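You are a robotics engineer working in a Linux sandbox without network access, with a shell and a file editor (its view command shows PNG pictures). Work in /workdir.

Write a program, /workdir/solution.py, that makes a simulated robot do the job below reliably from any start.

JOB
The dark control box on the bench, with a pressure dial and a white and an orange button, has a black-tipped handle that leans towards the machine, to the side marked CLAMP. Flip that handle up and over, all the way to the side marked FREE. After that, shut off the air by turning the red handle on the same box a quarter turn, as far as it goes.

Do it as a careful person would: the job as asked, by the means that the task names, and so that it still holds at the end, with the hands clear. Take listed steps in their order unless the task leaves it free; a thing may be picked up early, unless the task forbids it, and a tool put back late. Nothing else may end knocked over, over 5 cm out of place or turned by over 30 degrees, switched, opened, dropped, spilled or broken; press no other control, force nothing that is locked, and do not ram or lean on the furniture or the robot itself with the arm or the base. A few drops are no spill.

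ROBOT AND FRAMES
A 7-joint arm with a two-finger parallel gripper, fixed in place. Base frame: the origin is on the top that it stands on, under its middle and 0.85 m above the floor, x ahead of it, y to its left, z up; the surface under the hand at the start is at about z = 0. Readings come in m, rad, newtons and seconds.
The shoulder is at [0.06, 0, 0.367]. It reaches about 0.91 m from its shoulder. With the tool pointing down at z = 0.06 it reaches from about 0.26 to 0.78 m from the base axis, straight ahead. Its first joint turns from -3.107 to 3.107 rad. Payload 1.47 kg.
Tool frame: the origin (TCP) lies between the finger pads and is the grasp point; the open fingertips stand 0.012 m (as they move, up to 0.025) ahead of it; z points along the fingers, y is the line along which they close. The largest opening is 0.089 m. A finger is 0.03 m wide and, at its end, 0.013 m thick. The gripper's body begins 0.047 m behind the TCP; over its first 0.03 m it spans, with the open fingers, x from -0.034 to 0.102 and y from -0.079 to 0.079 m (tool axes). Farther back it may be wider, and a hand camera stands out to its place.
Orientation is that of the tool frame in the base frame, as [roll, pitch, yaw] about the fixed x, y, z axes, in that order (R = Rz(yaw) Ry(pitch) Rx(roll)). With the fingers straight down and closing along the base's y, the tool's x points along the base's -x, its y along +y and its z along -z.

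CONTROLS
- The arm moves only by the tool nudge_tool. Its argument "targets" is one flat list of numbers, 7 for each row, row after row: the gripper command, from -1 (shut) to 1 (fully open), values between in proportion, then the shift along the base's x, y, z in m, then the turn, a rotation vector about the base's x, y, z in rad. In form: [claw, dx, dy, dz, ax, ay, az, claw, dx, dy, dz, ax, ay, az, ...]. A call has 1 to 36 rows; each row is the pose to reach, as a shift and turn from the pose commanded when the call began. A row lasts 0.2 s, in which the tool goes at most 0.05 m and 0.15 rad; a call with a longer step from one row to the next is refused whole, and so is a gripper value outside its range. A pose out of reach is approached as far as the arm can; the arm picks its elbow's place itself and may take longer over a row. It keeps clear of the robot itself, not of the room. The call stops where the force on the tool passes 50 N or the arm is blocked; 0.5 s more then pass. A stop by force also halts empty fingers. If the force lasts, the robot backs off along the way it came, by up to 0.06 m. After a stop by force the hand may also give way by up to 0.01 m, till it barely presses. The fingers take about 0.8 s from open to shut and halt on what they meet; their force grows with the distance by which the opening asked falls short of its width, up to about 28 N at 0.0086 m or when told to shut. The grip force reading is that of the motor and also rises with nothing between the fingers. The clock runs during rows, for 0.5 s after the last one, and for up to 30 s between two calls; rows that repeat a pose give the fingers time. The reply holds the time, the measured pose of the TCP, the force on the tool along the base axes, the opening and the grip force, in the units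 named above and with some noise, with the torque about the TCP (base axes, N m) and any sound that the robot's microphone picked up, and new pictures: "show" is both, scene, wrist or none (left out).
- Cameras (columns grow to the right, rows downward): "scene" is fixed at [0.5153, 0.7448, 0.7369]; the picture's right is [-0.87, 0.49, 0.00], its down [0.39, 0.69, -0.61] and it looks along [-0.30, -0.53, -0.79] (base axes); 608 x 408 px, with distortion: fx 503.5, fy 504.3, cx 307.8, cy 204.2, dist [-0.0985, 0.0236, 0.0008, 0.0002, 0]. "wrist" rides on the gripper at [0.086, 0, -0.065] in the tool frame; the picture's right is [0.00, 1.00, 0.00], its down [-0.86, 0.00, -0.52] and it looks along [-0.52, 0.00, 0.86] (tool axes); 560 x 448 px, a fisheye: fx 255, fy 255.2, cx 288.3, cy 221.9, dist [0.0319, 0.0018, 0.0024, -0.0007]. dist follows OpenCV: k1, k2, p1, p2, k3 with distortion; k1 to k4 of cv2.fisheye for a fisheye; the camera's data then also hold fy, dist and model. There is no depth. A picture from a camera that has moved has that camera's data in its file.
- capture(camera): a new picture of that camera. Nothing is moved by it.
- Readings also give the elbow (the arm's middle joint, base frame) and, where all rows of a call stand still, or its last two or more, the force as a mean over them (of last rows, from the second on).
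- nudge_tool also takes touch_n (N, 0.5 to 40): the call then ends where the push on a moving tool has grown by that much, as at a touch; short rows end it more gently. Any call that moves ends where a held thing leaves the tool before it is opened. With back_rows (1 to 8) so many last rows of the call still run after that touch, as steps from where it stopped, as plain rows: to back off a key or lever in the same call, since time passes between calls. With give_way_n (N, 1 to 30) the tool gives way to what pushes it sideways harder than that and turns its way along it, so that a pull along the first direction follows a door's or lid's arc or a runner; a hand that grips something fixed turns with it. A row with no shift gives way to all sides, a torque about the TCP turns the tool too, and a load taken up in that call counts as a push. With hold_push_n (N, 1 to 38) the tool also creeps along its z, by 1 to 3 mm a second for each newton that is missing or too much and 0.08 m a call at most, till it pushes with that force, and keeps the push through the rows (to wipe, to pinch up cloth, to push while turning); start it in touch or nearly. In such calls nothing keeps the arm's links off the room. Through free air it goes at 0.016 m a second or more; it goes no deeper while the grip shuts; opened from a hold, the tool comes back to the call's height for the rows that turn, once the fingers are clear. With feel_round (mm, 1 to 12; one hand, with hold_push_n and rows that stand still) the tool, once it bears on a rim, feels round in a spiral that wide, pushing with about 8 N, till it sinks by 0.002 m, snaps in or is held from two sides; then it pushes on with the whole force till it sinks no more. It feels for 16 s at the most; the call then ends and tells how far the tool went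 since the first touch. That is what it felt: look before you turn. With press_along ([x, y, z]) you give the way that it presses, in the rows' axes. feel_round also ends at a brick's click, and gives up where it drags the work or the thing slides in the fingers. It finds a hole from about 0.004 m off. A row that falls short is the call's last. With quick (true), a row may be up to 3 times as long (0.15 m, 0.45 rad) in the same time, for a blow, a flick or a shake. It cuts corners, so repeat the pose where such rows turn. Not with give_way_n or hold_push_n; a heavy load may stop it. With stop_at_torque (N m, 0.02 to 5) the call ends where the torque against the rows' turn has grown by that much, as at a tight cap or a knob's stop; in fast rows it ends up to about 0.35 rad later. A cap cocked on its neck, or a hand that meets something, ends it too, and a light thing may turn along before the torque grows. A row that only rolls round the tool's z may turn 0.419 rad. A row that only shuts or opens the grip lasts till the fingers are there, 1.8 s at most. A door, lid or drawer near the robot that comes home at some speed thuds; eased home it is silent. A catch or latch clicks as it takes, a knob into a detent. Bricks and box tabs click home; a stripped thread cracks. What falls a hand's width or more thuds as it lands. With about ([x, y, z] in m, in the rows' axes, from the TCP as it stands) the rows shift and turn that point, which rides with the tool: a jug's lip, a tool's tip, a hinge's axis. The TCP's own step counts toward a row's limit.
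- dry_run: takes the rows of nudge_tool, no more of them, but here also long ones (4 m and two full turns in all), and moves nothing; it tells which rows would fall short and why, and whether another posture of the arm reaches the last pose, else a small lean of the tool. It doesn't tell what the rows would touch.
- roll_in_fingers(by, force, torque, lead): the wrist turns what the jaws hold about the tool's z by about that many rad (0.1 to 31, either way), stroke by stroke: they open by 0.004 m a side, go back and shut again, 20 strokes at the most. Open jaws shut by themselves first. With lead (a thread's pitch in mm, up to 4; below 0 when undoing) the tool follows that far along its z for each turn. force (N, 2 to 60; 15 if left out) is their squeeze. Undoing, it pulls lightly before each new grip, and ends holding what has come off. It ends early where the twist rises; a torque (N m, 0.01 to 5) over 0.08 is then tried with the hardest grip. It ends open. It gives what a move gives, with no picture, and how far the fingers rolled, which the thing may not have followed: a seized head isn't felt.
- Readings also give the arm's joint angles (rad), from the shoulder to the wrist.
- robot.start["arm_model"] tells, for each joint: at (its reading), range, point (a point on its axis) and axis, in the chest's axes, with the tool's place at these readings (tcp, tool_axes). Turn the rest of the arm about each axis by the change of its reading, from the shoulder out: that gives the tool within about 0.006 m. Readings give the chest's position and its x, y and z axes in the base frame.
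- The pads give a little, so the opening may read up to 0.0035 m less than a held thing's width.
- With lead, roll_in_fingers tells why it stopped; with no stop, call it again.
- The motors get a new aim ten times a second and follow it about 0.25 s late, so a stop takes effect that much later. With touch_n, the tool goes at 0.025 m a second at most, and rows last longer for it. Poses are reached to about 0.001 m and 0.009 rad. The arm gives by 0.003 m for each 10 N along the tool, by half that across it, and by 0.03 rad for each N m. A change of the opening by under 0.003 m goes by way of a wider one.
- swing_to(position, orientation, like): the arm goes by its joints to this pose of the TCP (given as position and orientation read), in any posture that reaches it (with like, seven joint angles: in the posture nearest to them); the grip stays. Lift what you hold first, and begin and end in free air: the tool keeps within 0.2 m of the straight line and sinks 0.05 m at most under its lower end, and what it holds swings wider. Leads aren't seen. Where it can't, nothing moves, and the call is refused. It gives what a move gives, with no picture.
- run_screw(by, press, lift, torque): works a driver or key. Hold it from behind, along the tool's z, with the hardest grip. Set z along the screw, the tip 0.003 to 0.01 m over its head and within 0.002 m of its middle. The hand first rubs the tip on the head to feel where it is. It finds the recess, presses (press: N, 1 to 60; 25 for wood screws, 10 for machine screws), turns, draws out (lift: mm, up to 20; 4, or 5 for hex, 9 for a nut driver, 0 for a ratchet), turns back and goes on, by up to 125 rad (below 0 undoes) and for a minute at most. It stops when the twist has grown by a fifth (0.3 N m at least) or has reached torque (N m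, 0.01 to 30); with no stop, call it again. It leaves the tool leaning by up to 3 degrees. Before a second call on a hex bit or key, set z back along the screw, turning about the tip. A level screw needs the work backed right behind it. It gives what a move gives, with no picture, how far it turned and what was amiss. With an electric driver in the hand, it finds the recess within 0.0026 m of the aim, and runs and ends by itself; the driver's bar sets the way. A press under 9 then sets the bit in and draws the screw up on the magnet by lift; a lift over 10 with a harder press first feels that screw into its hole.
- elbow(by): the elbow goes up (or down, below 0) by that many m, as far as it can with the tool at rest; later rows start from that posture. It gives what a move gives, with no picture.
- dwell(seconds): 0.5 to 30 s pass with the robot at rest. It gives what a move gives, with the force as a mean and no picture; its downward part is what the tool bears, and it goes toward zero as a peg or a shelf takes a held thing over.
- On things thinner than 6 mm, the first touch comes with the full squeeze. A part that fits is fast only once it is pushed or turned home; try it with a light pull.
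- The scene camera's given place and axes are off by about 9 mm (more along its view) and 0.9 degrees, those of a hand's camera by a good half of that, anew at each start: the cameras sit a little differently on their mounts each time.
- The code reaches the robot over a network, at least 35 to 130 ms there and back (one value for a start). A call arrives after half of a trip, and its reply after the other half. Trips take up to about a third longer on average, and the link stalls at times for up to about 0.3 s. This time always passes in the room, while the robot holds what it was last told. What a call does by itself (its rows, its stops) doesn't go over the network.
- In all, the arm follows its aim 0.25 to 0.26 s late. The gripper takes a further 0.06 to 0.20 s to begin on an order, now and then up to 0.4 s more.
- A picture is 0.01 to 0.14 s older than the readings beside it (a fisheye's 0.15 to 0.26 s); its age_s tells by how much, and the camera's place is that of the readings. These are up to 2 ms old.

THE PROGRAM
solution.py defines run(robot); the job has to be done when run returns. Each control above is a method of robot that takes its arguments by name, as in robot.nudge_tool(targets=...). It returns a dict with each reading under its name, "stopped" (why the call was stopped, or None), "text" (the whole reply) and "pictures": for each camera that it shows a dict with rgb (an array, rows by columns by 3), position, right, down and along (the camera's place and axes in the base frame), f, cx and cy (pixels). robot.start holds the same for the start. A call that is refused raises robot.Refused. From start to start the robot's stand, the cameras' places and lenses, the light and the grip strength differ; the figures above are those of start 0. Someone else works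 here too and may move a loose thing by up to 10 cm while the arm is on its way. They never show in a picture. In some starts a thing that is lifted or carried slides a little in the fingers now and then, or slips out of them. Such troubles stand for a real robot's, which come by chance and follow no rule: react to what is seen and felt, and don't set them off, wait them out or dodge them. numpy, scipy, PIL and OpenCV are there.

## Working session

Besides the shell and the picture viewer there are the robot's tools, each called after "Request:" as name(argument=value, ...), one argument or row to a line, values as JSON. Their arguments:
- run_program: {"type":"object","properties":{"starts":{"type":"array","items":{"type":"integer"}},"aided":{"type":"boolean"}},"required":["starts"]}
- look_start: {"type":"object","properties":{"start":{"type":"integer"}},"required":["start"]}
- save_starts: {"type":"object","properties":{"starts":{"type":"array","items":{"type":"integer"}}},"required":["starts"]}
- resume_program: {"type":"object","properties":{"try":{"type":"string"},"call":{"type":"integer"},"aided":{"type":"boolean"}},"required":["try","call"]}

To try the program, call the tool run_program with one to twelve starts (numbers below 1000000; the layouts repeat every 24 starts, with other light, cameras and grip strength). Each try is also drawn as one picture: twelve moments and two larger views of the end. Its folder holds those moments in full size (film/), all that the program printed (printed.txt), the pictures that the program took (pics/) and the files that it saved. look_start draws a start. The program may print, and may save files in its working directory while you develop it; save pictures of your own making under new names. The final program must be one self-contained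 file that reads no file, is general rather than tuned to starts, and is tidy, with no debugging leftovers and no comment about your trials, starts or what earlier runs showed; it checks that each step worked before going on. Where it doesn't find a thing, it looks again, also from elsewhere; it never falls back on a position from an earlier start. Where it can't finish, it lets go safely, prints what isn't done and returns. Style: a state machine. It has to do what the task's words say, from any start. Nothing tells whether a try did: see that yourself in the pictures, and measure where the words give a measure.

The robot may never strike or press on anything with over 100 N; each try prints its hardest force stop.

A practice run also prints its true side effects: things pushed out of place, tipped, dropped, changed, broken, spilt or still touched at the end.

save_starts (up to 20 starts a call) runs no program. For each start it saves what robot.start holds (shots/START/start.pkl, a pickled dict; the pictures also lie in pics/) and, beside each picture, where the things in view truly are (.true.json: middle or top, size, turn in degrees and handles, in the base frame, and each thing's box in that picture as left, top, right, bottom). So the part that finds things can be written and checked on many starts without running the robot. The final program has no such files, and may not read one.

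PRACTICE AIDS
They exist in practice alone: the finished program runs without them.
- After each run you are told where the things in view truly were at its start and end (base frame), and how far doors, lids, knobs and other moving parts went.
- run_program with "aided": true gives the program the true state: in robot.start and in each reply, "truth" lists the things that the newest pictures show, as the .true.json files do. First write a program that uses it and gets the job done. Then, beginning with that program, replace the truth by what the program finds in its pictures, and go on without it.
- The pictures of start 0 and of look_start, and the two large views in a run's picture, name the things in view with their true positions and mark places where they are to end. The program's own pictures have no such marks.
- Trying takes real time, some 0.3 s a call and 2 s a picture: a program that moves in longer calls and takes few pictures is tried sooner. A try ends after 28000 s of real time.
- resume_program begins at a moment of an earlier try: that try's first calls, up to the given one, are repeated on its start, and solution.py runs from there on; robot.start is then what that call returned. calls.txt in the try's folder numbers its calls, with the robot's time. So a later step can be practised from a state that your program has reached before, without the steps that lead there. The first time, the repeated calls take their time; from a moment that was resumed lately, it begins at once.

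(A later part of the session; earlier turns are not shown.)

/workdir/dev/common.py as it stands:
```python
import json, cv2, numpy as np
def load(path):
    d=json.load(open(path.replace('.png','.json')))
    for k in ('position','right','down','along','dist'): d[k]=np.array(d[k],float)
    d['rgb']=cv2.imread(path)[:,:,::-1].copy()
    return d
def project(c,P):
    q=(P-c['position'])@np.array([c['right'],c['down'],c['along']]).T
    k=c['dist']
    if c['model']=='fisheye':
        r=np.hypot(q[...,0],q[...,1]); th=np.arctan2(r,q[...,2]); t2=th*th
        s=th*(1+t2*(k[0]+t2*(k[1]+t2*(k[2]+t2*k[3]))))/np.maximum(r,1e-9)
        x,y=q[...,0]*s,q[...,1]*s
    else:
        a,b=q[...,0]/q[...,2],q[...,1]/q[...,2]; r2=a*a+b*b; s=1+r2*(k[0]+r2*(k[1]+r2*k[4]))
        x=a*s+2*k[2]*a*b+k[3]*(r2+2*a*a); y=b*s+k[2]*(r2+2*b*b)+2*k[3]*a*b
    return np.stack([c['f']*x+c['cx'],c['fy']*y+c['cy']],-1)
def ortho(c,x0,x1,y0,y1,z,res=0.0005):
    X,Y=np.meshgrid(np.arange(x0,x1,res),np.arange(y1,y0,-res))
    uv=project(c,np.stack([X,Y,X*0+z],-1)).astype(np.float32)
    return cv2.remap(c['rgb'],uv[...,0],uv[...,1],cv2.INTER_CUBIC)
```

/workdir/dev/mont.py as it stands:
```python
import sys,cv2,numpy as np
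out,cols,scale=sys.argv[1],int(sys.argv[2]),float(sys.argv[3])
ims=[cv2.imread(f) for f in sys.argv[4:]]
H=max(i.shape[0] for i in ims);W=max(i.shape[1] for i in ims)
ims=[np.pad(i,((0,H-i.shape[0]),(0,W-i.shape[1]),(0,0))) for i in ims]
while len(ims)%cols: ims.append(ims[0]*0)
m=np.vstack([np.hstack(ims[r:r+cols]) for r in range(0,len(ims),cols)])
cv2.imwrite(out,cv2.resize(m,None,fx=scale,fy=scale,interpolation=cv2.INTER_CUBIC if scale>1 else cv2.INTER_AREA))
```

Request:
run_program(
  starts=[1,24],
  aided=true,
)

```text
start 1: the program ran to its end; ended at 66 s after 33 calls; force stops 0; side effects: none; picture: runs/004_start1/film.png
truly, at the start (base frame, m): clamp lever middle [0.552, 0.464, 0.075], turned to 60.0 degrees (shut 0.0, open 60.0); air valve middle [0.315, 0.475, 0.075], turned to 90.0 degrees (shut 0.0, open 90.0); gauge lift lever middle [0.158, 0.395, 0.192], turned to -0.0 degrees (shut 0.0, open 55.0); height comparator middle [0.11, 0.445, 0.125], turned -90.0 degrees; tool holder middle [-0.125, 0.475, 0.125], turned 0.0 degrees; rejected bracket middle [0.215, 0.355, 0.018], turned -82.0 degrees; load tilt button middle [0.38, 0.465, 0.053], slid to -0.0 (shut 0.0, open 0.004); gauge block middle [0.115, 0.295, 0.015], turned 0.0 degrees; gauge block middle [0.06, 0.295, 0.02], turned 0.0 degrees; level button middle [0.438, 0.465, 0.053], slid to -0.0 (shut 0.0, open 0.004); drilled bracket middle [0.206, 0.238, 0.022], turned -2.0 degrees; tool holder middle [-0.21, 0.475, 0.13], turned 0.0 degrees; rubber stamp middle [-0.1, 0.34, 0.039], turned 0.0 degrees
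truly, at the end (base frame, m): clamp lever middle [0.522, 0.464, 0.075], turned to -0.0 degrees (shut 0.0, open 60.0); air valve middle [0.315, 0.475, 0.075], turned to 0.0 degrees (shut 0.0, open 90.0); level button middle [0.438, 0.465, 0.053], slid to -0.0 (shut 0.0, open 0.004); load tilt button middle [0.38, 0.465, 0.053], slid to -0.0 (shut 0.0, open 0.004); undrilled bracket middle [0.438, 0.24, 0.022], turned -4.0 degrees; gauge lift lever middle [0.158, 0.395, 0.192], turned to -0.0 degrees (shut 0.0, open 55.0); undrilled bracket middle [0.5, 0.238, 0.022], turned 1.0 degrees; undrilled bracket middle [0.562, 0.239, 0.022], turned -3.0 degrees; rejected bracket middle [0.215, 0.355, 0.018], turned -82.0 degrees; blank parts tray middle [0.5, 0.2, 0.012], turned -90.0 degrees; undrilled bracket middle [0.438, 0.159, 0.022], turned 3.0 degrees; undrilled bracket middle [0.5, 0.16, 0.022], turned -1.0 degrees; finished parts tray middle [0.27, 0.2, 0.012], turned -90.0 degrees; first gripper left jaw middle [0.675, 0.316, 0.013], slid to 0.0 (shut 0.0, open 0.005); gauge plunger middle [0.11, 0.42, 0.104], slid to -0.0 (shut 0.0, open 0.025); drilled bracket middle [0.206, 0.238, 0.022], turned -2.0 degrees
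truly, parts that move: clamp lever turns from 0 (shut) to 60 (open) degrees: 60 at the start, -0 to 60 on the way, -0 at the end; air valve turns from 0 (shut) to 90 (open) degrees: 90 at the start, -0 to 90 on the way, 0 at the end; gauge lift lever turns from 0 (shut) to 55 (open) degrees: -0 at the start, -0 to -0 on the way, -0 at the end; load tilt button slides from 0 (shut) to 4 (open) mm: -0 at the start, -0 to -0 on the way, -0 at the end; level button slides from 0 (shut) to 4 (open) mm: -0 at the start, -0 to -0 on the way, -0 at the end; first gripper left jaw slides from 0 (shut) to 5 (open) mm: 0 at the start, 0 to 0 on the way, 0 at the end; first gripper right jaw slides from 0 (shut) to 5 (open) mm: 0 at the start, 0 to 0 on the way, 0 at the end; gauge plunger slides from 0 (shut) to 25 (open) mm: -0 at the start, -0 to -0 on the way, -0 at the end
.012, 0.841, -2.173] None
down 43.6 [0.3145, 0.4737, 0.0918] [3.138, 0.004, -3.138] F [0.0, 0.0, -0.1] [0.15, -0.11, -0.06] T [0.02, 0.0, -0.04] 0.0439 None [-0.0, 90.0]
grip 45.0 [0.3149, 0.4749, 0.0919] [3.136, 0.004, -3.139] F [-0.3, 1.9, 2.5] [-0.26, 1.11, 0.51] T [0.02, 0.25, 0.01] 0.0119 None [-0.0, 90.0]
still 46.4 [0.3149, 0.4749, 0.0918] [3.137, 0.004, 3.142] F [-1.2, 2.0, 1.5] [-0.71, 2.51, 2.05] T [0.19, 0.13, -0.07] 0.0119 None [-0.0, 90.0]
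v0 48.4 [0.3148, 0.4749, 0.0918] [3.133, 0.002, 2.799] F [0.2, 4.3, -0.3] [0.41, 4.04, 0.14] T [0.01, 0.13, 0.13] 0.0119 None [-0.0, 70.4]
v1 50.4 [0.3149, 0.475, 0.0919] [3.136, -0.002, 2.449] F [-0.5, 3.2, -0.3] [-0.2, 3.27, 0.09] T [0.15, 0.04, 0.07] 0.0119 None [-0.0, 50.4]
v2 52.4 [0.3149, 0.475, 0.0919] [3.135, -0.001, 2.103] F [-0.8, 3.5, 0.8] [-0.32, 3.34, -0.15] T [-0.15, -0.03, 0.1] 0.0119 None [-0.0, 30.5]
v3 54.4 [0.3149, 0.475, 0.0919] [3.135, -0.005, 1.744] F [0.7, 5.4, 0.5] [0.85, 4.99, 0.02] T [-0.29, -0.1, -0.02] 0.0119 None [-0.0, 9.9]
fine 57.1 [0.315, 0.475, 0.0919] [3.138, -0.005, 1.569] F [-0.4, 1.7, 0.7] None T [-0.2, -0.01, 0.0] 0.0119 stopped in row 11: the torque grew by the amount asked; the commanded pose is now the measured one [-0.0, -0.0]
time: 57.1
position: [0.315, 0.475, 0.0919]
orientation: [3.138, -0.005, 1.569]
ft_force: [-0.4, 1.7, 0.7]
torque: [-0.2, -0.01, 0.0]
width: 0.0119
finger_force: 28.2
joint angles: [1.395, 0.625, -0.326, 1.951, 0.332, 0.609, -0.717]
elbow: [0.115, 0.206, 0.5731]
joints allow a turn about the tool's z of: [4.189, -3.142]
chest position: [-0.0001, -0.0001, 0.3669]
chest axes: [[1.0, 0.0, 0.0], [0.0, 1.0, 0.0], [0.0, 0.0, 1.0]]
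stopped in row 11: the torque grew by the amount asked; the commanded pose is now the measured one
still 58.5 [0.315, 0.475, 0.0919] [3.138, -0.005, 1.571] F [1.3, 0.9, -0.1] [0.04, 1.07, 0.96] T [0.36, 0.06, 0.27] 0.0119 None [-0.0, -0.0]
open 59.7 [0.315, 0.4749, 0.0918] [3.138, -0.005, 1.571] F [0.1, -0.4, 0.5] [0.19, 0.1, 0.12] T [-0.02, 0.0, 0.03] 0.0449 None [-0.0, 0.0]
still 60.9 [0.3147, 0.475, 0.0929] [3.138, -0.005, 1.571] F [0.0, -0.4, -0.2] [0.24, -0.19, 0.11] T [0.03, -0.01, -0.02] 0.0449 None [-0.0, 0.0]
up 62.3 [0.3152, 0.4752, 0.1697] [3.138, -0.005, 1.571] F [0.5, -0.6, 0.1] [-0.26, -0.22, 0.2] T [0.06, -0.01, -0.04] 0.0449 None [-0.0, 0.0]
V2 [0.0006 0.0002 0.0002] [1.405, 0.225, -0.421, 2.238, 0.143, 0.707, -0.684] None
E [ 0.0016 -0.0004  0.0017] [1.215, 0.318, -0.443, 2.028, 0.389, 0.728, -1.052] None

start 24: the program ran to its end; ended at 66 s after 33 calls; force stops 0; side effects: none; picture: runs/004_start24/film.png
truly, at the start (base frame, m): clamp lever middle [0.452, 0.464, 0.075], turned to 60.0 degrees (shut 0.0, open 60.0); air valve middle [0.215, 0.475, 0.075], turned to 90.0 degrees (shut 0.0, open 90.0); second gripper left jaw middle [0.575, 0.124, 0.013], slid to 0.0 (shut 0.0, open 0.005); second gripper right jaw middle [0.605, 0.124, 0.013], slid to 0.0 (shut 0.0, open 0.005); undrilled bracket middle [0.462, 0.158, 0.022], turned 4.0 degrees; double gripper middle [0.575, 0.22, 0.023], turned -90.0 degrees; undrilled bracket middle [0.4, 0.16, 0.022], turned -1.0 degrees; undrilled bracket middle [0.685, 0.14, 0.018], turned -72.0 degrees; undrilled bracket middle [0.462, 0.239, 0.022], turned -3.0 degrees; blank parts tray middle [0.4, 0.2, 0.012], turned -90.0 degrees; undrilled bracket middle [0.338,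 0.159, 0.022], turned 3.0 degrees; undrilled bracket middle [0.4, 0.238, 0.022], turned 1.0 degrees; first gripper left jaw middle [0.575, 0.316, 0.013], slid to 0.0 (shut 0.0, open 0.005); undrilled bracket middle [0.338, 0.24, 0.022], turned -4.0 degrees; first gripper right jaw middle [0.605, 0.316, 0.013], slid to 0.0 (shut 0.0, open 0.005)
truly, at the end (base frame, m): clamp lever middle [0.422, 0.464, 0.075], turned to -0.0 degrees (shut 0.0, open 60.0); air valve middle [0.215, 0.475, 0.075], turned to 0.0 degrees (shut 0.0, open 90.0); pressure gauge needle middle [0.302, 0.509, 0.085], turned to -119.4 degrees (shut -121.0, open 121.0); level button middle [0.338, 0.465, 0.053], slid to -0.0 (shut 0.0, open 0.004); load tilt button middle [0.28, 0.465, 0.053], slid to -0.0 (shut 0.0, open 0.004); undrilled bracket middle [0.338, 0.24, 0.022], turned -4.0 degrees; gauge lift lever middle [0.058, 0.395, 0.192], turned to -0.0 degrees (shut 0.0, open 55.0); undrilled bracket middle [0.4, 0.238, 0.022], turned 1.0 degrees; undrilled bracket middle [0.462, 0.239, 0.022], turned -3.0 degrees; rejected bracket middle [0.115, 0.355, 0.018], turned -82.0 degrees; blank parts tray middle [0.4, 0.2, 0.012], turned -90.0 degrees; undrilled bracket middle [0.338, 0.159, 0.022], turned 3.0 degrees; undrilled bracket middle [0.4, 0.16, 0.022], turned -1.0 degrees; finished parts tray middle [0.17, 0.2, 0.012], turned -90.0 degrees; first gripper left jaw middle [0.575, 0.316, 0.013], slid to 0.0 (shut 0.0, open 0.005); gauge plunger middle [0.01, 0.42, 0.104], slid to -0.0 (shut 0.0, open 0.025)
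truly, parts that move: clamp lever turns from 0 (shut) to 60 (open) degrees: 60 at the start, -0 to 60 on the way, -0 at the end; air valve turns from 0 (shut) to 90 (open) degrees: 90 at the start, -0 to 90 on the way, 0 at the end; second gripper left jaw slides from 0 (shut) to 5 (open) mm: 0 at the start, 0 to 0 on the way, 0 at the end; second gripper right jaw slides from 0 (shut) to 5 (open) mm: 0 at the start, 0 to 0 on the way, 0 at the end; first gripper left jaw slides from 0 (shut) to 5 (open) mm: 0 at the start, 0 to 0 on the way, 0 at the end; first gripper right jaw slides from 0 (shut) to 5 (open) mm: 0 at the start, 0 to 0 on the way, 0 at the end; level button slides from 0 (shut) to 4 (open) mm: -0 at the start, -0 to -0 on the way, -0 at the end; load tilt button slides from 0 (shut) to 4 (open) mm: -0 at the start, -0 to -0 on the way, -0 at the end
-1.627] None
down 44.4 [0.2154, 0.4757, 0.0917] [-3.14, 0.004, 3.14] F [-0.7, 0.2, -0.2] [0.31, -0.18, 0.03] T [0.02, 0.02, 0.0] 0.0444 None [-0.0, 90.0]
grip 45.7 [0.2154, 0.4752, 0.0918] [-3.138, 0.004, -3.141] F [0.2, -4.4, 2.3] [-0.2, -1.32, 0.84] T [-0.09, 0.05, 0.03] 0.0121 None [-0.0, 90.0]
still 47.1 [0.2154, 0.4752, 0.0918] [-3.138, 0.004, -3.141] F [1.1, -3.6, 2.4] [-0.07, -3.14, 1.39] T [-0.19, 0.19, 0.14] 0.0121 None [-0.0, 90.0]
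v0 49.0 [0.2154, 0.4749, 0.0918] [-3.138, 0.003, 2.803] F [-0.2, -3.3, 1.1] [-0.17, -3.68, 1.18] T [0.04, -0.05, 0.11] 0.0121 None [-0.0, 70.7]
v1 51.0 [0.2154, 0.4748, 0.0918] [-3.136, 0.003, 2.453] F [-2.1, -3.3, 1.4] [-0.35, -3.72, 1.53] T [-0.06, -0.02, 0.06] 0.0121 None [-0.0, 50.6]
v2 53.0 [0.2153, 0.4747, 0.0918] [-3.136, 0.004, 2.098] F [0.8, -3.4, 1.8] [-0.22, -3.12, 1.73] T [-0.08, 0.02, 0.09] 0.0121 None [-0.0, 30.3]
v3 55.0 [0.2151, 0.4746, 0.0918] [-3.138, 0.005, 1.752] F [-2.0, -2.8, 1.6] [-0.84, -3.62, 1.93] T [0.08, -0.05, 0.01] 0.0121 None [-0.0, 10.5]
fine 57.7 [0.2151, 0.4748, 0.0918] [-3.14, 0.009, 1.571] F [-0.1, -0.7, -0.7] None T [0.09, -0.08, 0.1] 0.0121 stopped in row 12: the torque grew by the amount asked; the commanded pose is now the measured one [-0.0, -0.0]
time: 57.7
position: [0.2151, 0.4748, 0.0918]
orientation: [-3.14, 0.009, 1.571]
ft_force: [-0.1, -0.7, -0.7]
torque: [0.09, -0.08, 0.1]
width: 0.0121
finger_force: 23.3
joint angles: [0.808, 0.562, 0.442, 2.096, -0.431, 0.579, -0.012]
elbow: [0.1823, 0.1555, 0.5918]
joints allow a turn about the tool's z of: [4.014, -3.491]
chest position: [-0.0, 0.0, 0.3673]
chest axes: [[1.0, 0.0, 0.0], [0.0, 1.0, 0.0], [0.0, 0.0, 1.0]]
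stopped in row 12: the torque grew by the amount asked; the commanded pose is now the measured one
still 59.1 [0.215, 0.4748, 0.0918] [-3.14, 0.007, 1.569] F [-0.2, 1.2, 0.2] [0.24, -0.04, 0.72] T [-0.42, -0.05, 0.17] 0.0121 None [-0.0, -0.0]
open 60.3 [0.215, 0.4748, 0.0917] [-3.14, 0.007, 1.569] F [0.0, -0.2, -0.6] [-0.06, 0.17, 0.0] T [-0.02, -0.01, -0.01] 0.045 None [-0.0, 0.0]
still 61.5 [0.2151, 0.475, 0.0927] [-3.14, 0.007, 1.569] F [-0.1, -0.7, 0.0] [-0.16, 0.49, 0.09] T [-0.01, 0.0, 0.02] 0.045 None [-0.0, 0.0]
up 62.8 [0.2148, 0.4748, 0.1695] [-3.14, 0.007, 1.569] F [0.5, 0.0, -0.1] [-0.46, -0.21, 0.63] T [0.04, 0.01, 0.02] 0.045 None [-0.0, 0.0]
V2 [ 0.0003 -0.0001 -0.0004] [0.574, 0.091, 0.614, 2.417, -0.091, 0.653, -0.311] None
E [0.001  0.0004 0.0015] [0.421, 0.12, 0.539, 2.295, 0.07, 0.6, -0.675] None
```

```bash
cd /workdir; head -32 runs/004_start1/printed.txt | grep -v '^chest\|^elbow'; echo; head -32 runs/004_start24/printed.txt | grep -v '^chest\|^elbow'; cd runs/004_start1/pics; ls *wrist.png;  python3 /workdir/dev/mont.py /workdir/z.png 3 0.9 $(ls *wrist.png | tail -9)
```

```text
C [-0.0024 -0.0004  0.0023] [0.831, 0.653, -0.017, 1.353, 0.141, 1.258, -2.374] None
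A [ 0.0006  0.0027 -0.0013] [1.171, 0.412, -0.358, 1.813, 0.176, 0.946, -0.833] None
B [-0.0006 -0.0019 -0.0005] [0.833, 0.298, -0.063, 2.196, 1.007, 0.463, -1.669] None
D [0.0003 0.0003 0.0007] [1.517, 0.456, -0.644, 1.913, 0.25, 0.728, 0.412] None
L [ 0.0002  0.0003 -0.0009] [0.796, 0.813, -0.216, 1.349, 0.185, 1.002, -1.548] None
down 21.2 [0.573, 0.4288, 0.0863] [3.136, -0.001, 2.092] F [0.3, -0.3, -0.7] [0.24, -0.2, -0.3] T [0.0, 0.02, -0.04] 0.0439 None [60.0, 90.0]
grip 22.4 [0.5725, 0.4282, 0.0865] [3.138, -0.002, 2.094] F [-3.2, -0.9, 2.7] [-1.21, -0.96, 0.65] T [-0.12, 0.23, 0.09] 0.0157 None [60.0, 90.0]
arc 26.3 [0.5064, 0.4255, 0.0866] [3.136, -0.003, 1.126] F [-2.5, -3.5, -0.2] [-1.04, -2.58, 0.05] T [-0.22, 0.14, -0.06] 0.0157 None [4.5, 90.0]
fine 29.2 [0.5015, 0.4285, 0.0865] [3.137, -0.002, 1.042] F [-0.6, -1.7, -0.8] None T [-0.18, 0.16, 0.28] 0.0157 stopped in row 11: the force on the tool changed by as much as was asked; the commanded pose now lies on the row's line, as far along as the tool got [-0.0, 90.0]
time: 29.2
position: [0.5015, 0.4285, 0.0865]
orientation: [3.137, -0.002, 1.042]
ft_force: [-0.6, -1.7, -0.8]
torque: [-0.18, 0.16, 0.28]
width: 0.0157
finger_force: 27.6
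joint angles: [1.093, 0.862, -0.398, 1.567, 0.419, 0.794, -0.517]
joints allow a turn about the tool's z of: [3.84, -3.316]
heard: click
stopped in row 11: the force on the tool changed by as much as was asked; the commanded pose now lies on the row's line, as far along as the tool got
still 30.6 [0.5015, 0.4285, 0.0865] [3.137, -0.002, 1.042] F [-0.6, -0.5, 0.5] [0.73, -0.61, 0.01] T [-0.15, 0.1, 0.26] 0.0157 None [-0.0, 90.0]
open 31.8 [0.5015, 0.4285, 0.0864] [3.136, -0.002, 1.033] F [0.1, 0.2, -0.6] [0.05, -0.17, -0.28] T [0.0, -0.01, 0.0] 0.0439 None [-0.0, 90.0]
still 33.0 [0.5015, 0.4287, 0.0873] [3.136, -0.002, 1.033] F [0.2, 0.4, -0.5] [0.23, 0.1, 0.27] T [-0.02, 0.02, 0.01] 0.0439 None [-0.0, 90.0]
up 34.4 [0.5014, 0.4278, 0.1607] [3.136, -0.002, 1.033] F [-1.4, 0.5, 0.3] [-0.39, -0.75, 0.17] T [-0.02, 0.0, 0.01] 0.0439 None [-0.0, 90.0]
L2 [-0.0006  0.0011 -0.0001] [0.939, 0.682, -0.33, 1.602, 0.262, 0.901, -1.051] None
V [ 0.0006 -0.0005 -0.001 ] [0.991, 0.508, -0.019, 1.787, 0.012, 0.841, -2.173] None
down 43.6 [0.3145, 0.4737, 0.0918] [3.138, 0.004, -3.138] F [0.0, 0.0, -0.1] [0.15, -0.11, -0.06] T [0.02, 0.0, -0.04] 0.0439 None [-0.0, 90.0]
grip 45.0 [0.3149, 0.4749, 0.0919] [3.136, 0.004, -3.139] F [-0.3, 1.9, 2.5] [-0.26, 1.11, 0.51] T [0.02, 0.25, 0.01] 0.0119 None [-0.0, 90.0]
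still 46.4 [0.3149, 0.4749, 0.0918] [3.137, 0.004, 3.142] F [-1.2, 2.0, 1.5] [-0.71, 2.51, 2.05] T [0.19, 0.13, -0.07] 0.0119 None [-0.0, 90.0]

C [-0.0004 -0.0005  0.0005] [0.087, 0.759, 1.117, 1.686, -0.553, 1.213, -1.81] None
A [ 0.0004 -0.0002  0.    ] [0.136, 0.319, 0.923, 2.072, -0.326, 0.901, -0.328] None
B [-0.0007 -0.     -0.0005] [-0.351, 0.405, 1.213, 2.538, -0.066, 0.08, -0.747] None
D [ 0.0003 -0.0005  0.0005] [0.646, 0.239, 0.456, 2.136, -0.361, 0.689, 1.004] None
L [ 0.0004  0.0005 -0.0008] [0.213, 0.651, 0.628, 1.768, -0.485, 0.881, -1.035] None
down 21.9 [0.4718, 0.4295, 0.087] [-3.138, -0.007, 2.094] F [-0.4, 0.1, -0.1] [-0.06, -0.41, 0.47] T [0.01, -0.02, 0.01] 0.0441 None [60.0, 90.0]
grip 23.2 [0.4717, 0.4295, 0.087] [-3.138, -0.007, 2.094] F [0.5, 0.1, 0.9] [-0.07, -0.24, 0.05] T [-0.02, 0.09, -0.07] 0.0154 None [59.9, 90.0]
arc 27.2 [0.4075, 0.4267, 0.0871] [-3.14, -0.007, 1.135] F [0.6, -1.8, 0.7] [-0.64, -1.89, 0.4] T [-0.01, 0.13, -0.23] 0.0154 None [5.0, 90.0]
fine 30.1 [0.4022, 0.4297, 0.0867] [-3.138, -0.007, 1.039] F [1.4, -1.2, -0.3] None T [0.39, 0.06, 0.53] 0.0154 stopped in row 12: the force on the tool changed by as much as was asked; the commanded pose now lies on the row's line, as far along as the tool got [-0.0, 90.0]
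time: 30.1
position: [0.4022, 0.4297, 0.0867]
orientation: [-3.138, -0.007, 1.039]
ft_force: [1.4, -1.2, -0.3]
torque: [0.39, 0.06, 0.53]
width: 0.0154
finger_force: 23.5
joint angles: [0.555, 0.67, 0.36, 1.902, -0.37, 0.628, 0.106]
joints allow a turn about the tool's z of: [3.84, -3.665]
heard: click
stopped in row 12: the force on the tool changed by as much as was asked; the commanded pose now lies on the row's line, as far along as the tool got
still 31.5 [0.4022, 0.4297, 0.0867] [-3.136, -0.007, 1.039] F [0.4, 0.3, 0.9] [0.91, -0.25, 0.0] T [0.07, 0.02, 0.53] 0.0154 None [-0.0, 90.0]
open 32.6 [0.4021, 0.4297, 0.0867] [-3.136, -0.007, 1.021] F [0.5, 0.4, -0.5] [0.03, 0.01, -0.22] T [0.03, 0.0, 0.01] 0.0444 None [-0.0, 90.0]
still 33.8 [0.4022, 0.4297, 0.088] [-3.136, -0.007, 1.021] F [0.3, -0.4, -0.5] [-0.22, 0.0, -0.08] T [0.0, -0.01, -0.02] 0.0444 None [-0.0, 90.0]
up 35.2 [0.4023, 0.4303, 0.1608] [-3.136, -0.007, 1.021] F [-0.1, -0.1, -0.6] [0.04, -0.35, 0.52] T [-0.02, -0.02, -0.02] 0.0444 None [-0.0, 90.0]
L2 [-0.0002 -0.001  -0.0009] [0.311, 0.49, 0.513, 1.967, -0.34, 0.766, -0.555] None
V [-0.0002  0.0006 -0.0001] [0.342, 0.541, 0.869, 1.983, -0.55, 0.862, -1.627] None
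down 44.4 [0.2154, 0.4757, 0.0917] [-3.14, 0.004, 3.14] F [-0.7, 0.2, -0.2] [0.31, -0.18, 0.03] T [0.02, 0.02, 0.0] 0.0444 None [-0.0, 90.0]
grip 45.7 [0.2154, 0.4752, 0.0918] [-3.138, 0.004, -3.141] F [0.2, -4.4, 2.3] [-0.2, -1.32, 0.84] T [-0.09, 0.05, 0.03] 0.0121 None [-0.0, 90.0]
still 47.1 [0.2154, 0.4752, 0.0918] [-3.138, 0.004, -3.141] F [1.1, -3.6, 2.4] [-0.07, -3.14, 1.39] T [-0.19, 0.19, 0.14] 0.0121 None [-0.0, 90.0]
000_wrist.png
003_wrist.png
005_wrist.png
006_wrist.png
008_wrist.png
009_wrist.png
023_wrist.png
024_wrist.png
043_wrist.png
044_wrist.png
```

View /workdir/z.png

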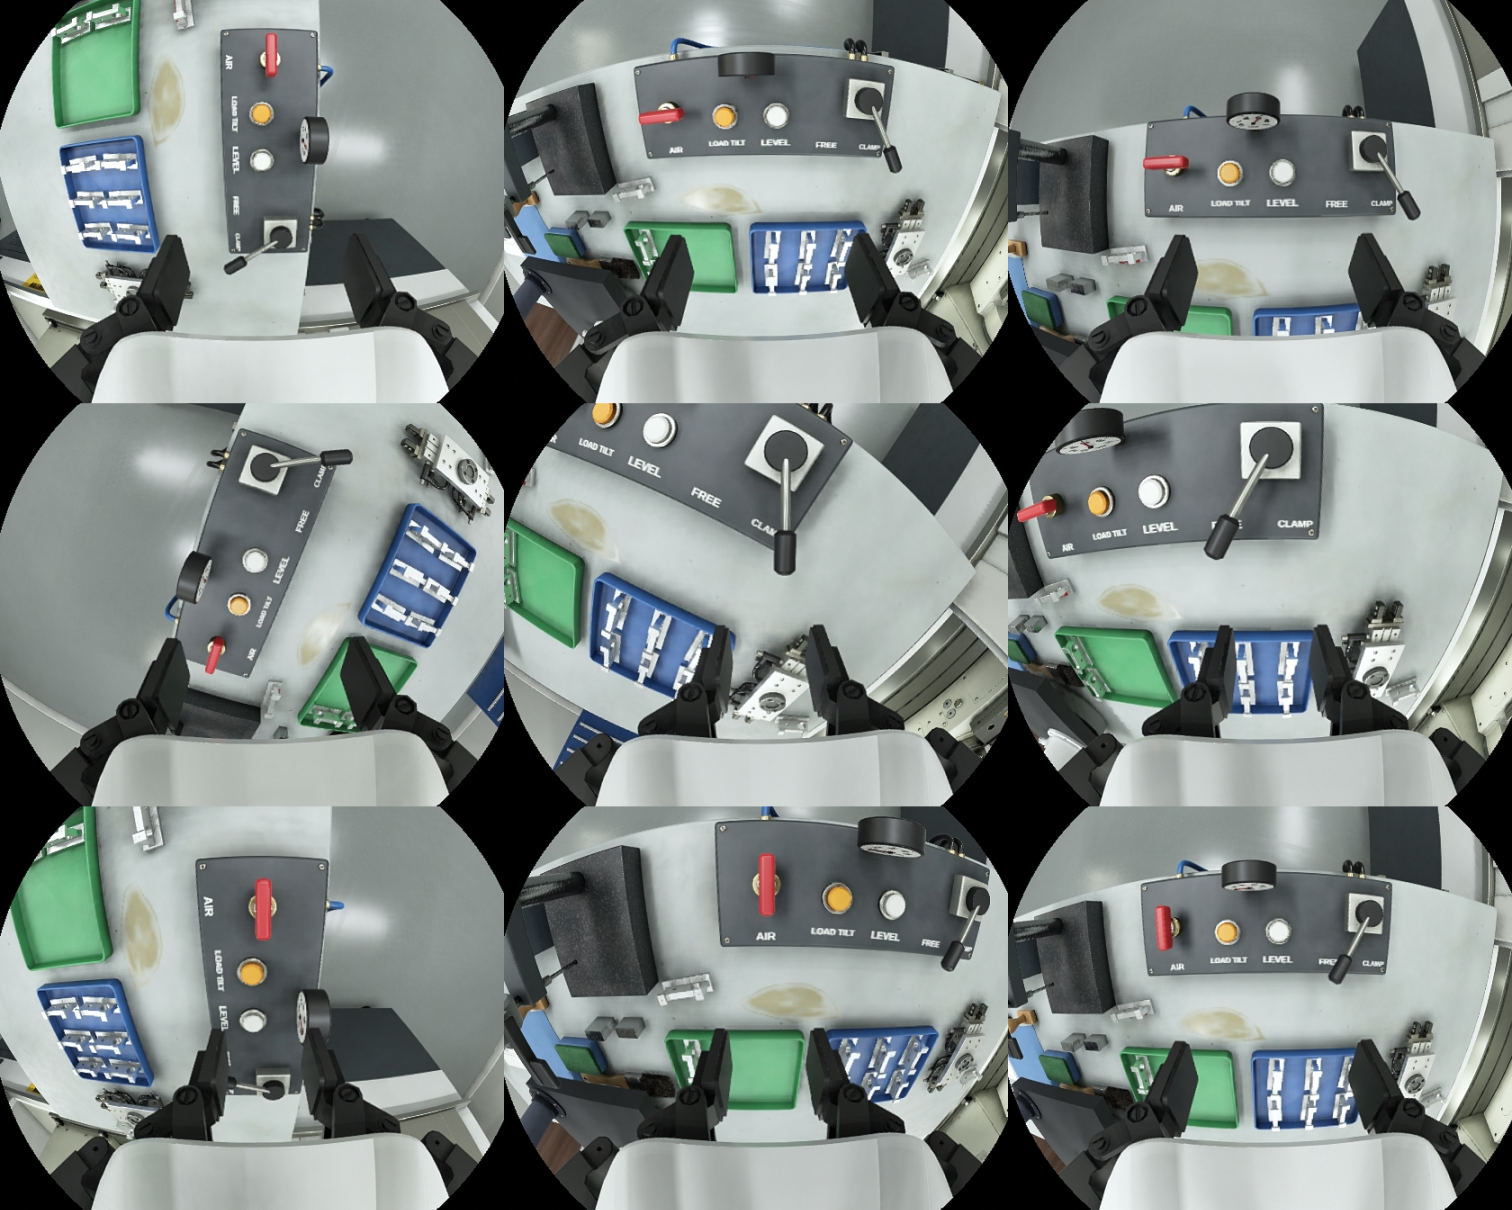

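```bash
cd /workdir; cat > dev/fitdims.py <<'E'
import sys,pickle,glob; sys.path.insert(0,'dev')
import numpy as np, cv2
from common import project
from scipy.spatial.transform import Rotation as Ro
from scipy.optimize import minimize, least_squares
from scipy.ndimage import map_coordinates, gaussian_filter
np.set_printoptions(precision=4,suppress=True,linewidth=200)
def cam(c,m):
    A=np.array([c['right'],c['down'],c['along']]).T
    B=A@Ro.from_rotvec(m[3:]).as_matrix()
    d=dict(c); d['position']=c['position']+A@m[:3]; d['right'],d['down'],d['along']=B.T; return d
def cues(rgb):
    r,g,b=np.moveaxis(rgb.astype(float)/255,-1,0)
    out={'red':r-np.maximum(g,b),'orange':np.minimum(r,g)-b,'white':np.minimum(np.minimum(r,g),b),'dark':-(r+g+b)/3}
    return {k:(gaussian_filter(v,1.0,order=(0,1)),gaussian_filter(v,1.0,order=(1,0))) for k,v in out.items()}
def outline(px,n=80):
    h=cv2.convexHull(px.astype(np.float32))[:,0].astype(float); h=np.vstack([h,h[:1]])
    s=np.r_[0,np.cumsum(np.linalg.norm(np.diff(h,axis=0),axis=1))]; t=np.linspace(0,s[-1],n,endpoint=False)
    p=np.c_[np.interp(t,s,h[:,0]),np.interp(t,s,h[:,1])]; d=np.roll(p,-1,0)-np.roll(p,1,0)
    return p,np.c_[-d[:,1],d[:,0]]/np.linalg.norm(d,axis=1)[:,None]
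def flux(G,p,n,sh):
    q=p[None]+sh[:,None]; g=sum(map_coordinates(G[k],[q[...,1],q[...,0]],order=1)*n[:,k] for k in (0,1))
    return (np.sign(g)*np.sqrt(abs(g))).mean(1)
a=np.linspace(0,2*np.pi,32,endpoint=False)
def cyl(r,h): return np.array([[r*np.cos(t),r*np.sin(t),z] for t in a for z in(-h/2,h/2)])
def bar(l,w,h,e=0.002): 
    S=np.array([[np.cos(t)*np.cos(u),np.sin(t)*np.cos(u),np.sin(u)] for t in a[::4] for u in(-1.57,-0.8,0,0.8,1.57)])*e
    return np.concatenate([S+[x*(l/2-e),y*(w/2-e),z*(h/2-e)] for x in(-1,1) for y in(-1,1) for z in(-1,1)])
def knob(r,l,el): return Ro.from_rotvec([0,np.pi/2-el*10,0]).apply(np.vstack([cyl(r,l-0.004),cyl(r-0.002,l)]))
P={'valve':('red',bar,[0.05,0.012,0.016],[0,0,0]),'orange':('orange',cyl,[0.0095,0.006],[0.065,-0.01,-0.022]),'white':('white',cyl,[0.013,0.006],[0.123,-0.01,-0.028]),
   'hub':('dark',cyl,[0.015,0.012],[0.222,0.015,-0.006]),'knob':('dark',knob,[0.008,0.028,0.018],[0.257,-0.046,0.005])}
def grid(r,s): g=np.arange(-r,r+1e-6,s); return np.stack(np.meshgrid(g,g),-1).reshape(-1,2)
def shape(n,d): 
    S=P[n][1](*d); return Ro.from_rotvec([0,0,-np.pi/3]).apply(S) if n=='knob' else S
def locate(c,G,n,d,X,r):
    p,nn=outline(project(c,X+shape(n,d))); s=np.zeros(2)
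    for rr,st in((r,1),(1,0.1)):
        sh=s+grid(rr,st); f=flux(G[P[n][0]],p,nn,sh); s=sh[f.argmax()]
    return project(c,X)+s,f.max()
data=[]
for f in sorted(glob.glob('runs/004_*/shots.pkl')):
    v,sh=pickle.load(open(f,'rb')); sh=[(t,c,cues(c['rgb'])) for t,c in sh if t in 'C A B D L V'.split()]
    data.append([v,sh,np.zeros(6),{n:v+P[n][3] for n in P}])
D={n:np.array(P[n][2]) for n in P}
def used(t,n): return not(t=='L' and n in('valve','orange') or t=='V' and n in('hub','knob'))
for it in range(4):
    for d in data:
        v,sh,m,X=d; obs=[(c,n,*locate(cam(c,m),G,n,D[n],X[n],25 if it==0 else 4)) for t,c,G in sh for n in P if used(t,n)]
        def res(x):
            XX=dict(zip(P,x[6:].reshape(-1,3)))
            return np.concatenate([project(cam(c,x[:6]),XX[n])-u for c,n,u,_ in obs]+[x[:3]/0.006*0.3,x[3:6]/0.01*0.3])
        s=least_squares(res,np.r_[m,np.ravel(list(X.values()))],loss='soft_l1',f_scale=0.5,x_scale=0.001)
        d[2]=s.x[:6]; d[3]=dict(zip(P,s.x[6:].reshape(-1,3)))
        if it in(0,3):
            print('mount',s.x[:6]); r=np.linalg.norm(s.fun[:-6].reshape(-1,2),axis=1)
            for n in P: print('  ',n,d[3][n]-v,np.round([e for e,o in zip(r,obs) if o[1]==n],2),np.round([o[3] for o in obs if o[1]==n],2))
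    for n in P:
        def cost(x):
            return -sum(flux(G[P[n][0]],*outline(project(cam(c,m),X[n]+shape(n,x/1000))),grid(0.4,0.2)).max() for v,sh,m,X in data for t,c,G in sh if used(t,n))
        D[n]=minimize(cost,D[n]*1000,method='Nelder-Mead',options=dict(xatol=0.03,fatol=1e-3,initial_simplex=D[n]*1000+np.vstack([np.zeros(len(D[n])),np.eye(len(D[n]))]))).x/1000
    print(D)
v,sh,m,X=data[0]; ims=[]
for t,c,G in sh:
    im=cv2.resize(c['rgb'][:,:,::-1],None,fx=3,fy=3,interpolation=cv2.INTER_CUBIC); row=[]
    for n in P:
        p,_=outline(project(cam(c,m),X[n]+shape(n,D[n])))
        for q in p[::2]: cv2.circle(im,tuple(np.round(q*3+1).astype(int)),1,(0,255,0),-1)
    for n in P: row.append(cv2.getRectSubPix(im,(220,180),tuple(project(cam(c,m),X[n])*3)))
    ims.append(np.hstack(row))
cv2.imwrite('z.png',np.vstack(ims[:5]))
E
time python3 dev/fitdims.py
```

```text
mount [-0.0028  0.0068 -0.012   0.0118  0.0015  0.008 ]
   valve [-0.002   0.0009 -0.0075] [2.68 1.13 0.43 0.52 0.56] [0.28 0.29 0.27 0.31 0.26]
   orange [ 0.0652 -0.0097 -0.0245] [0.36 0.44 0.3  0.38 0.4 ] [0.3  0.3  0.27 0.27 0.29]
   white [ 0.1227 -0.01   -0.0302] [1.   0.67 1.01 0.82 0.48 1.1 ] [0.33 0.31 0.3  0.36 0.42 0.39]
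   hub [ 0.2234  0.014  -0.0161] [1.08 0.84 0.39 0.5  1.16] [0.27 0.24 0.23 0.28 0.22]
   knob [ 0.2586 -0.0472  0.0027] [0.29 0.37 0.28 0.12 0.04] [0.43 0.41 0.42 0.38 0.3 ]
mount [-0.0006  0.0013 -0.0033  0.0032  0.0065  0.0004]
   valve [ 0.0015 -0.0004  0.    ] [0.33 0.11 0.49 0.34 0.59] [0.28 0.27 0.27 0.28 0.27]
   orange [ 0.0655 -0.0105 -0.0234] [0.12 0.12 0.44 0.27 0.26] [0.23 0.23 0.21 0.21 0.25]
   white [ 0.1232 -0.0099 -0.029 ] [0.98 0.76 1.91 0.98 0.31 1.38] [0.27 0.26 0.24 0.26 0.39 0.34]
   hub [ 0.2229  0.0145 -0.0102] [0.65 0.13 0.28 0.28 0.3 ] [0.28 0.26 0.28 0.33 0.27]
   knob [ 0.2575 -0.0462  0.0068] [0.51 0.24 0.36 0.06 0.75] [0.37 0.36 0.36 0.34 0.3 ]
{'valve': array([0.046 , 0.0115, 0.0187]), 'orange': array([0.0109, 0.0013]), 'white': array([0.0145, 0.    ]), 'hub': array([0.0151, 0.0113]), 'knob': array([0.0077, 0.0303, 0.0145])}
{'valve': array([0.0469, 0.0114, 0.0167]), 'orange': array([0.0109, 0.0016]), 'white': array([0.0144, 0.    ]), 'hub': array([0.0149, 0.0093]), 'knob': array([0.0077, 0.0301, 0.0153])}
{'valve': array([0.0467, 0.0114, 0.0168]), 'orange': array([0.0109, 0.0014]), 'white': array([0.0144, 0.    ]), 'hub': array([0.0149, 0.0094]), 'knob': array([0.0077, 0.0301, 0.0154])}
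mount [-0.0038  0.0042 -0.0117  0.0018  0.0058  0.0061]
   valve [ 0.0001  0.0004 -0.0031] [0.4  0.53 0.3  0.25 0.07] [0.34 0.34 0.32 0.34 0.35]
   orange [ 0.0652 -0.0099 -0.0243] [0.16 0.3  0.22 0.04 0.05] [0.31 0.3  0.28 0.27 0.29]
   white [ 0.1231 -0.01   -0.0297] [0.3  0.31 0.09 0.21 0.1  0.4 ] [0.34 0.31 0.31 0.38 0.45 0.41]
   hub [ 0.2223  0.0151 -0.011 ] [0.22 0.13 0.11 0.13 0.07] [0.35 0.38 0.37 0.42 0.44]
   knob [ 0.2575 -0.0462  0.0045] [0.11 0.09 0.12 0.14 0.07] [0.45 0.44 0.45 0.41 0.39]
mount [-0.0008  0.0014 -0.0029  0.0037  0.0076 -0.0013]
   valve [ 0.0006 -0.0006 -0.0015] [0.22 0.56 0.14 0.35 0.42] [0.3  0.3  0.29 0.29 0.32]
   orange [ 0.0655 -0.0106 -0.023 ] [0.13 0.09 0.35 0.28 0.36] [0.26 0.25 0.24 0.23 0.26]
   white [ 0.1235 -0.0105 -0.028 ] [0.6  0.1  0.39 0.3  0.12 0.41] [0.27 0.27 0.26 0.32 0.41 0.36]
   hub [ 0.2222  0.0148 -0.0086] [0.26 0.11 0.16 0.06 0.08] [0.31 0.32 0.33 0.38 0.41]
   knob [ 0.2573 -0.0459  0.007 ] [0.44 0.22 0.27 0.22 0.33] [0.38 0.37 0.39 0.37 0.35]
{'valve': array([0.0468, 0.0115, 0.0167]), 'orange': array([0.0109, 0.0015]), 'white': array([0.0144, 0.    ]), 'hub': array([0.0149, 0.0094]), 'knob': array([0.0077, 0.0301, 0.0154])}
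real	0m28.748s
user	0m27.709s
sys	0m0.683s
```

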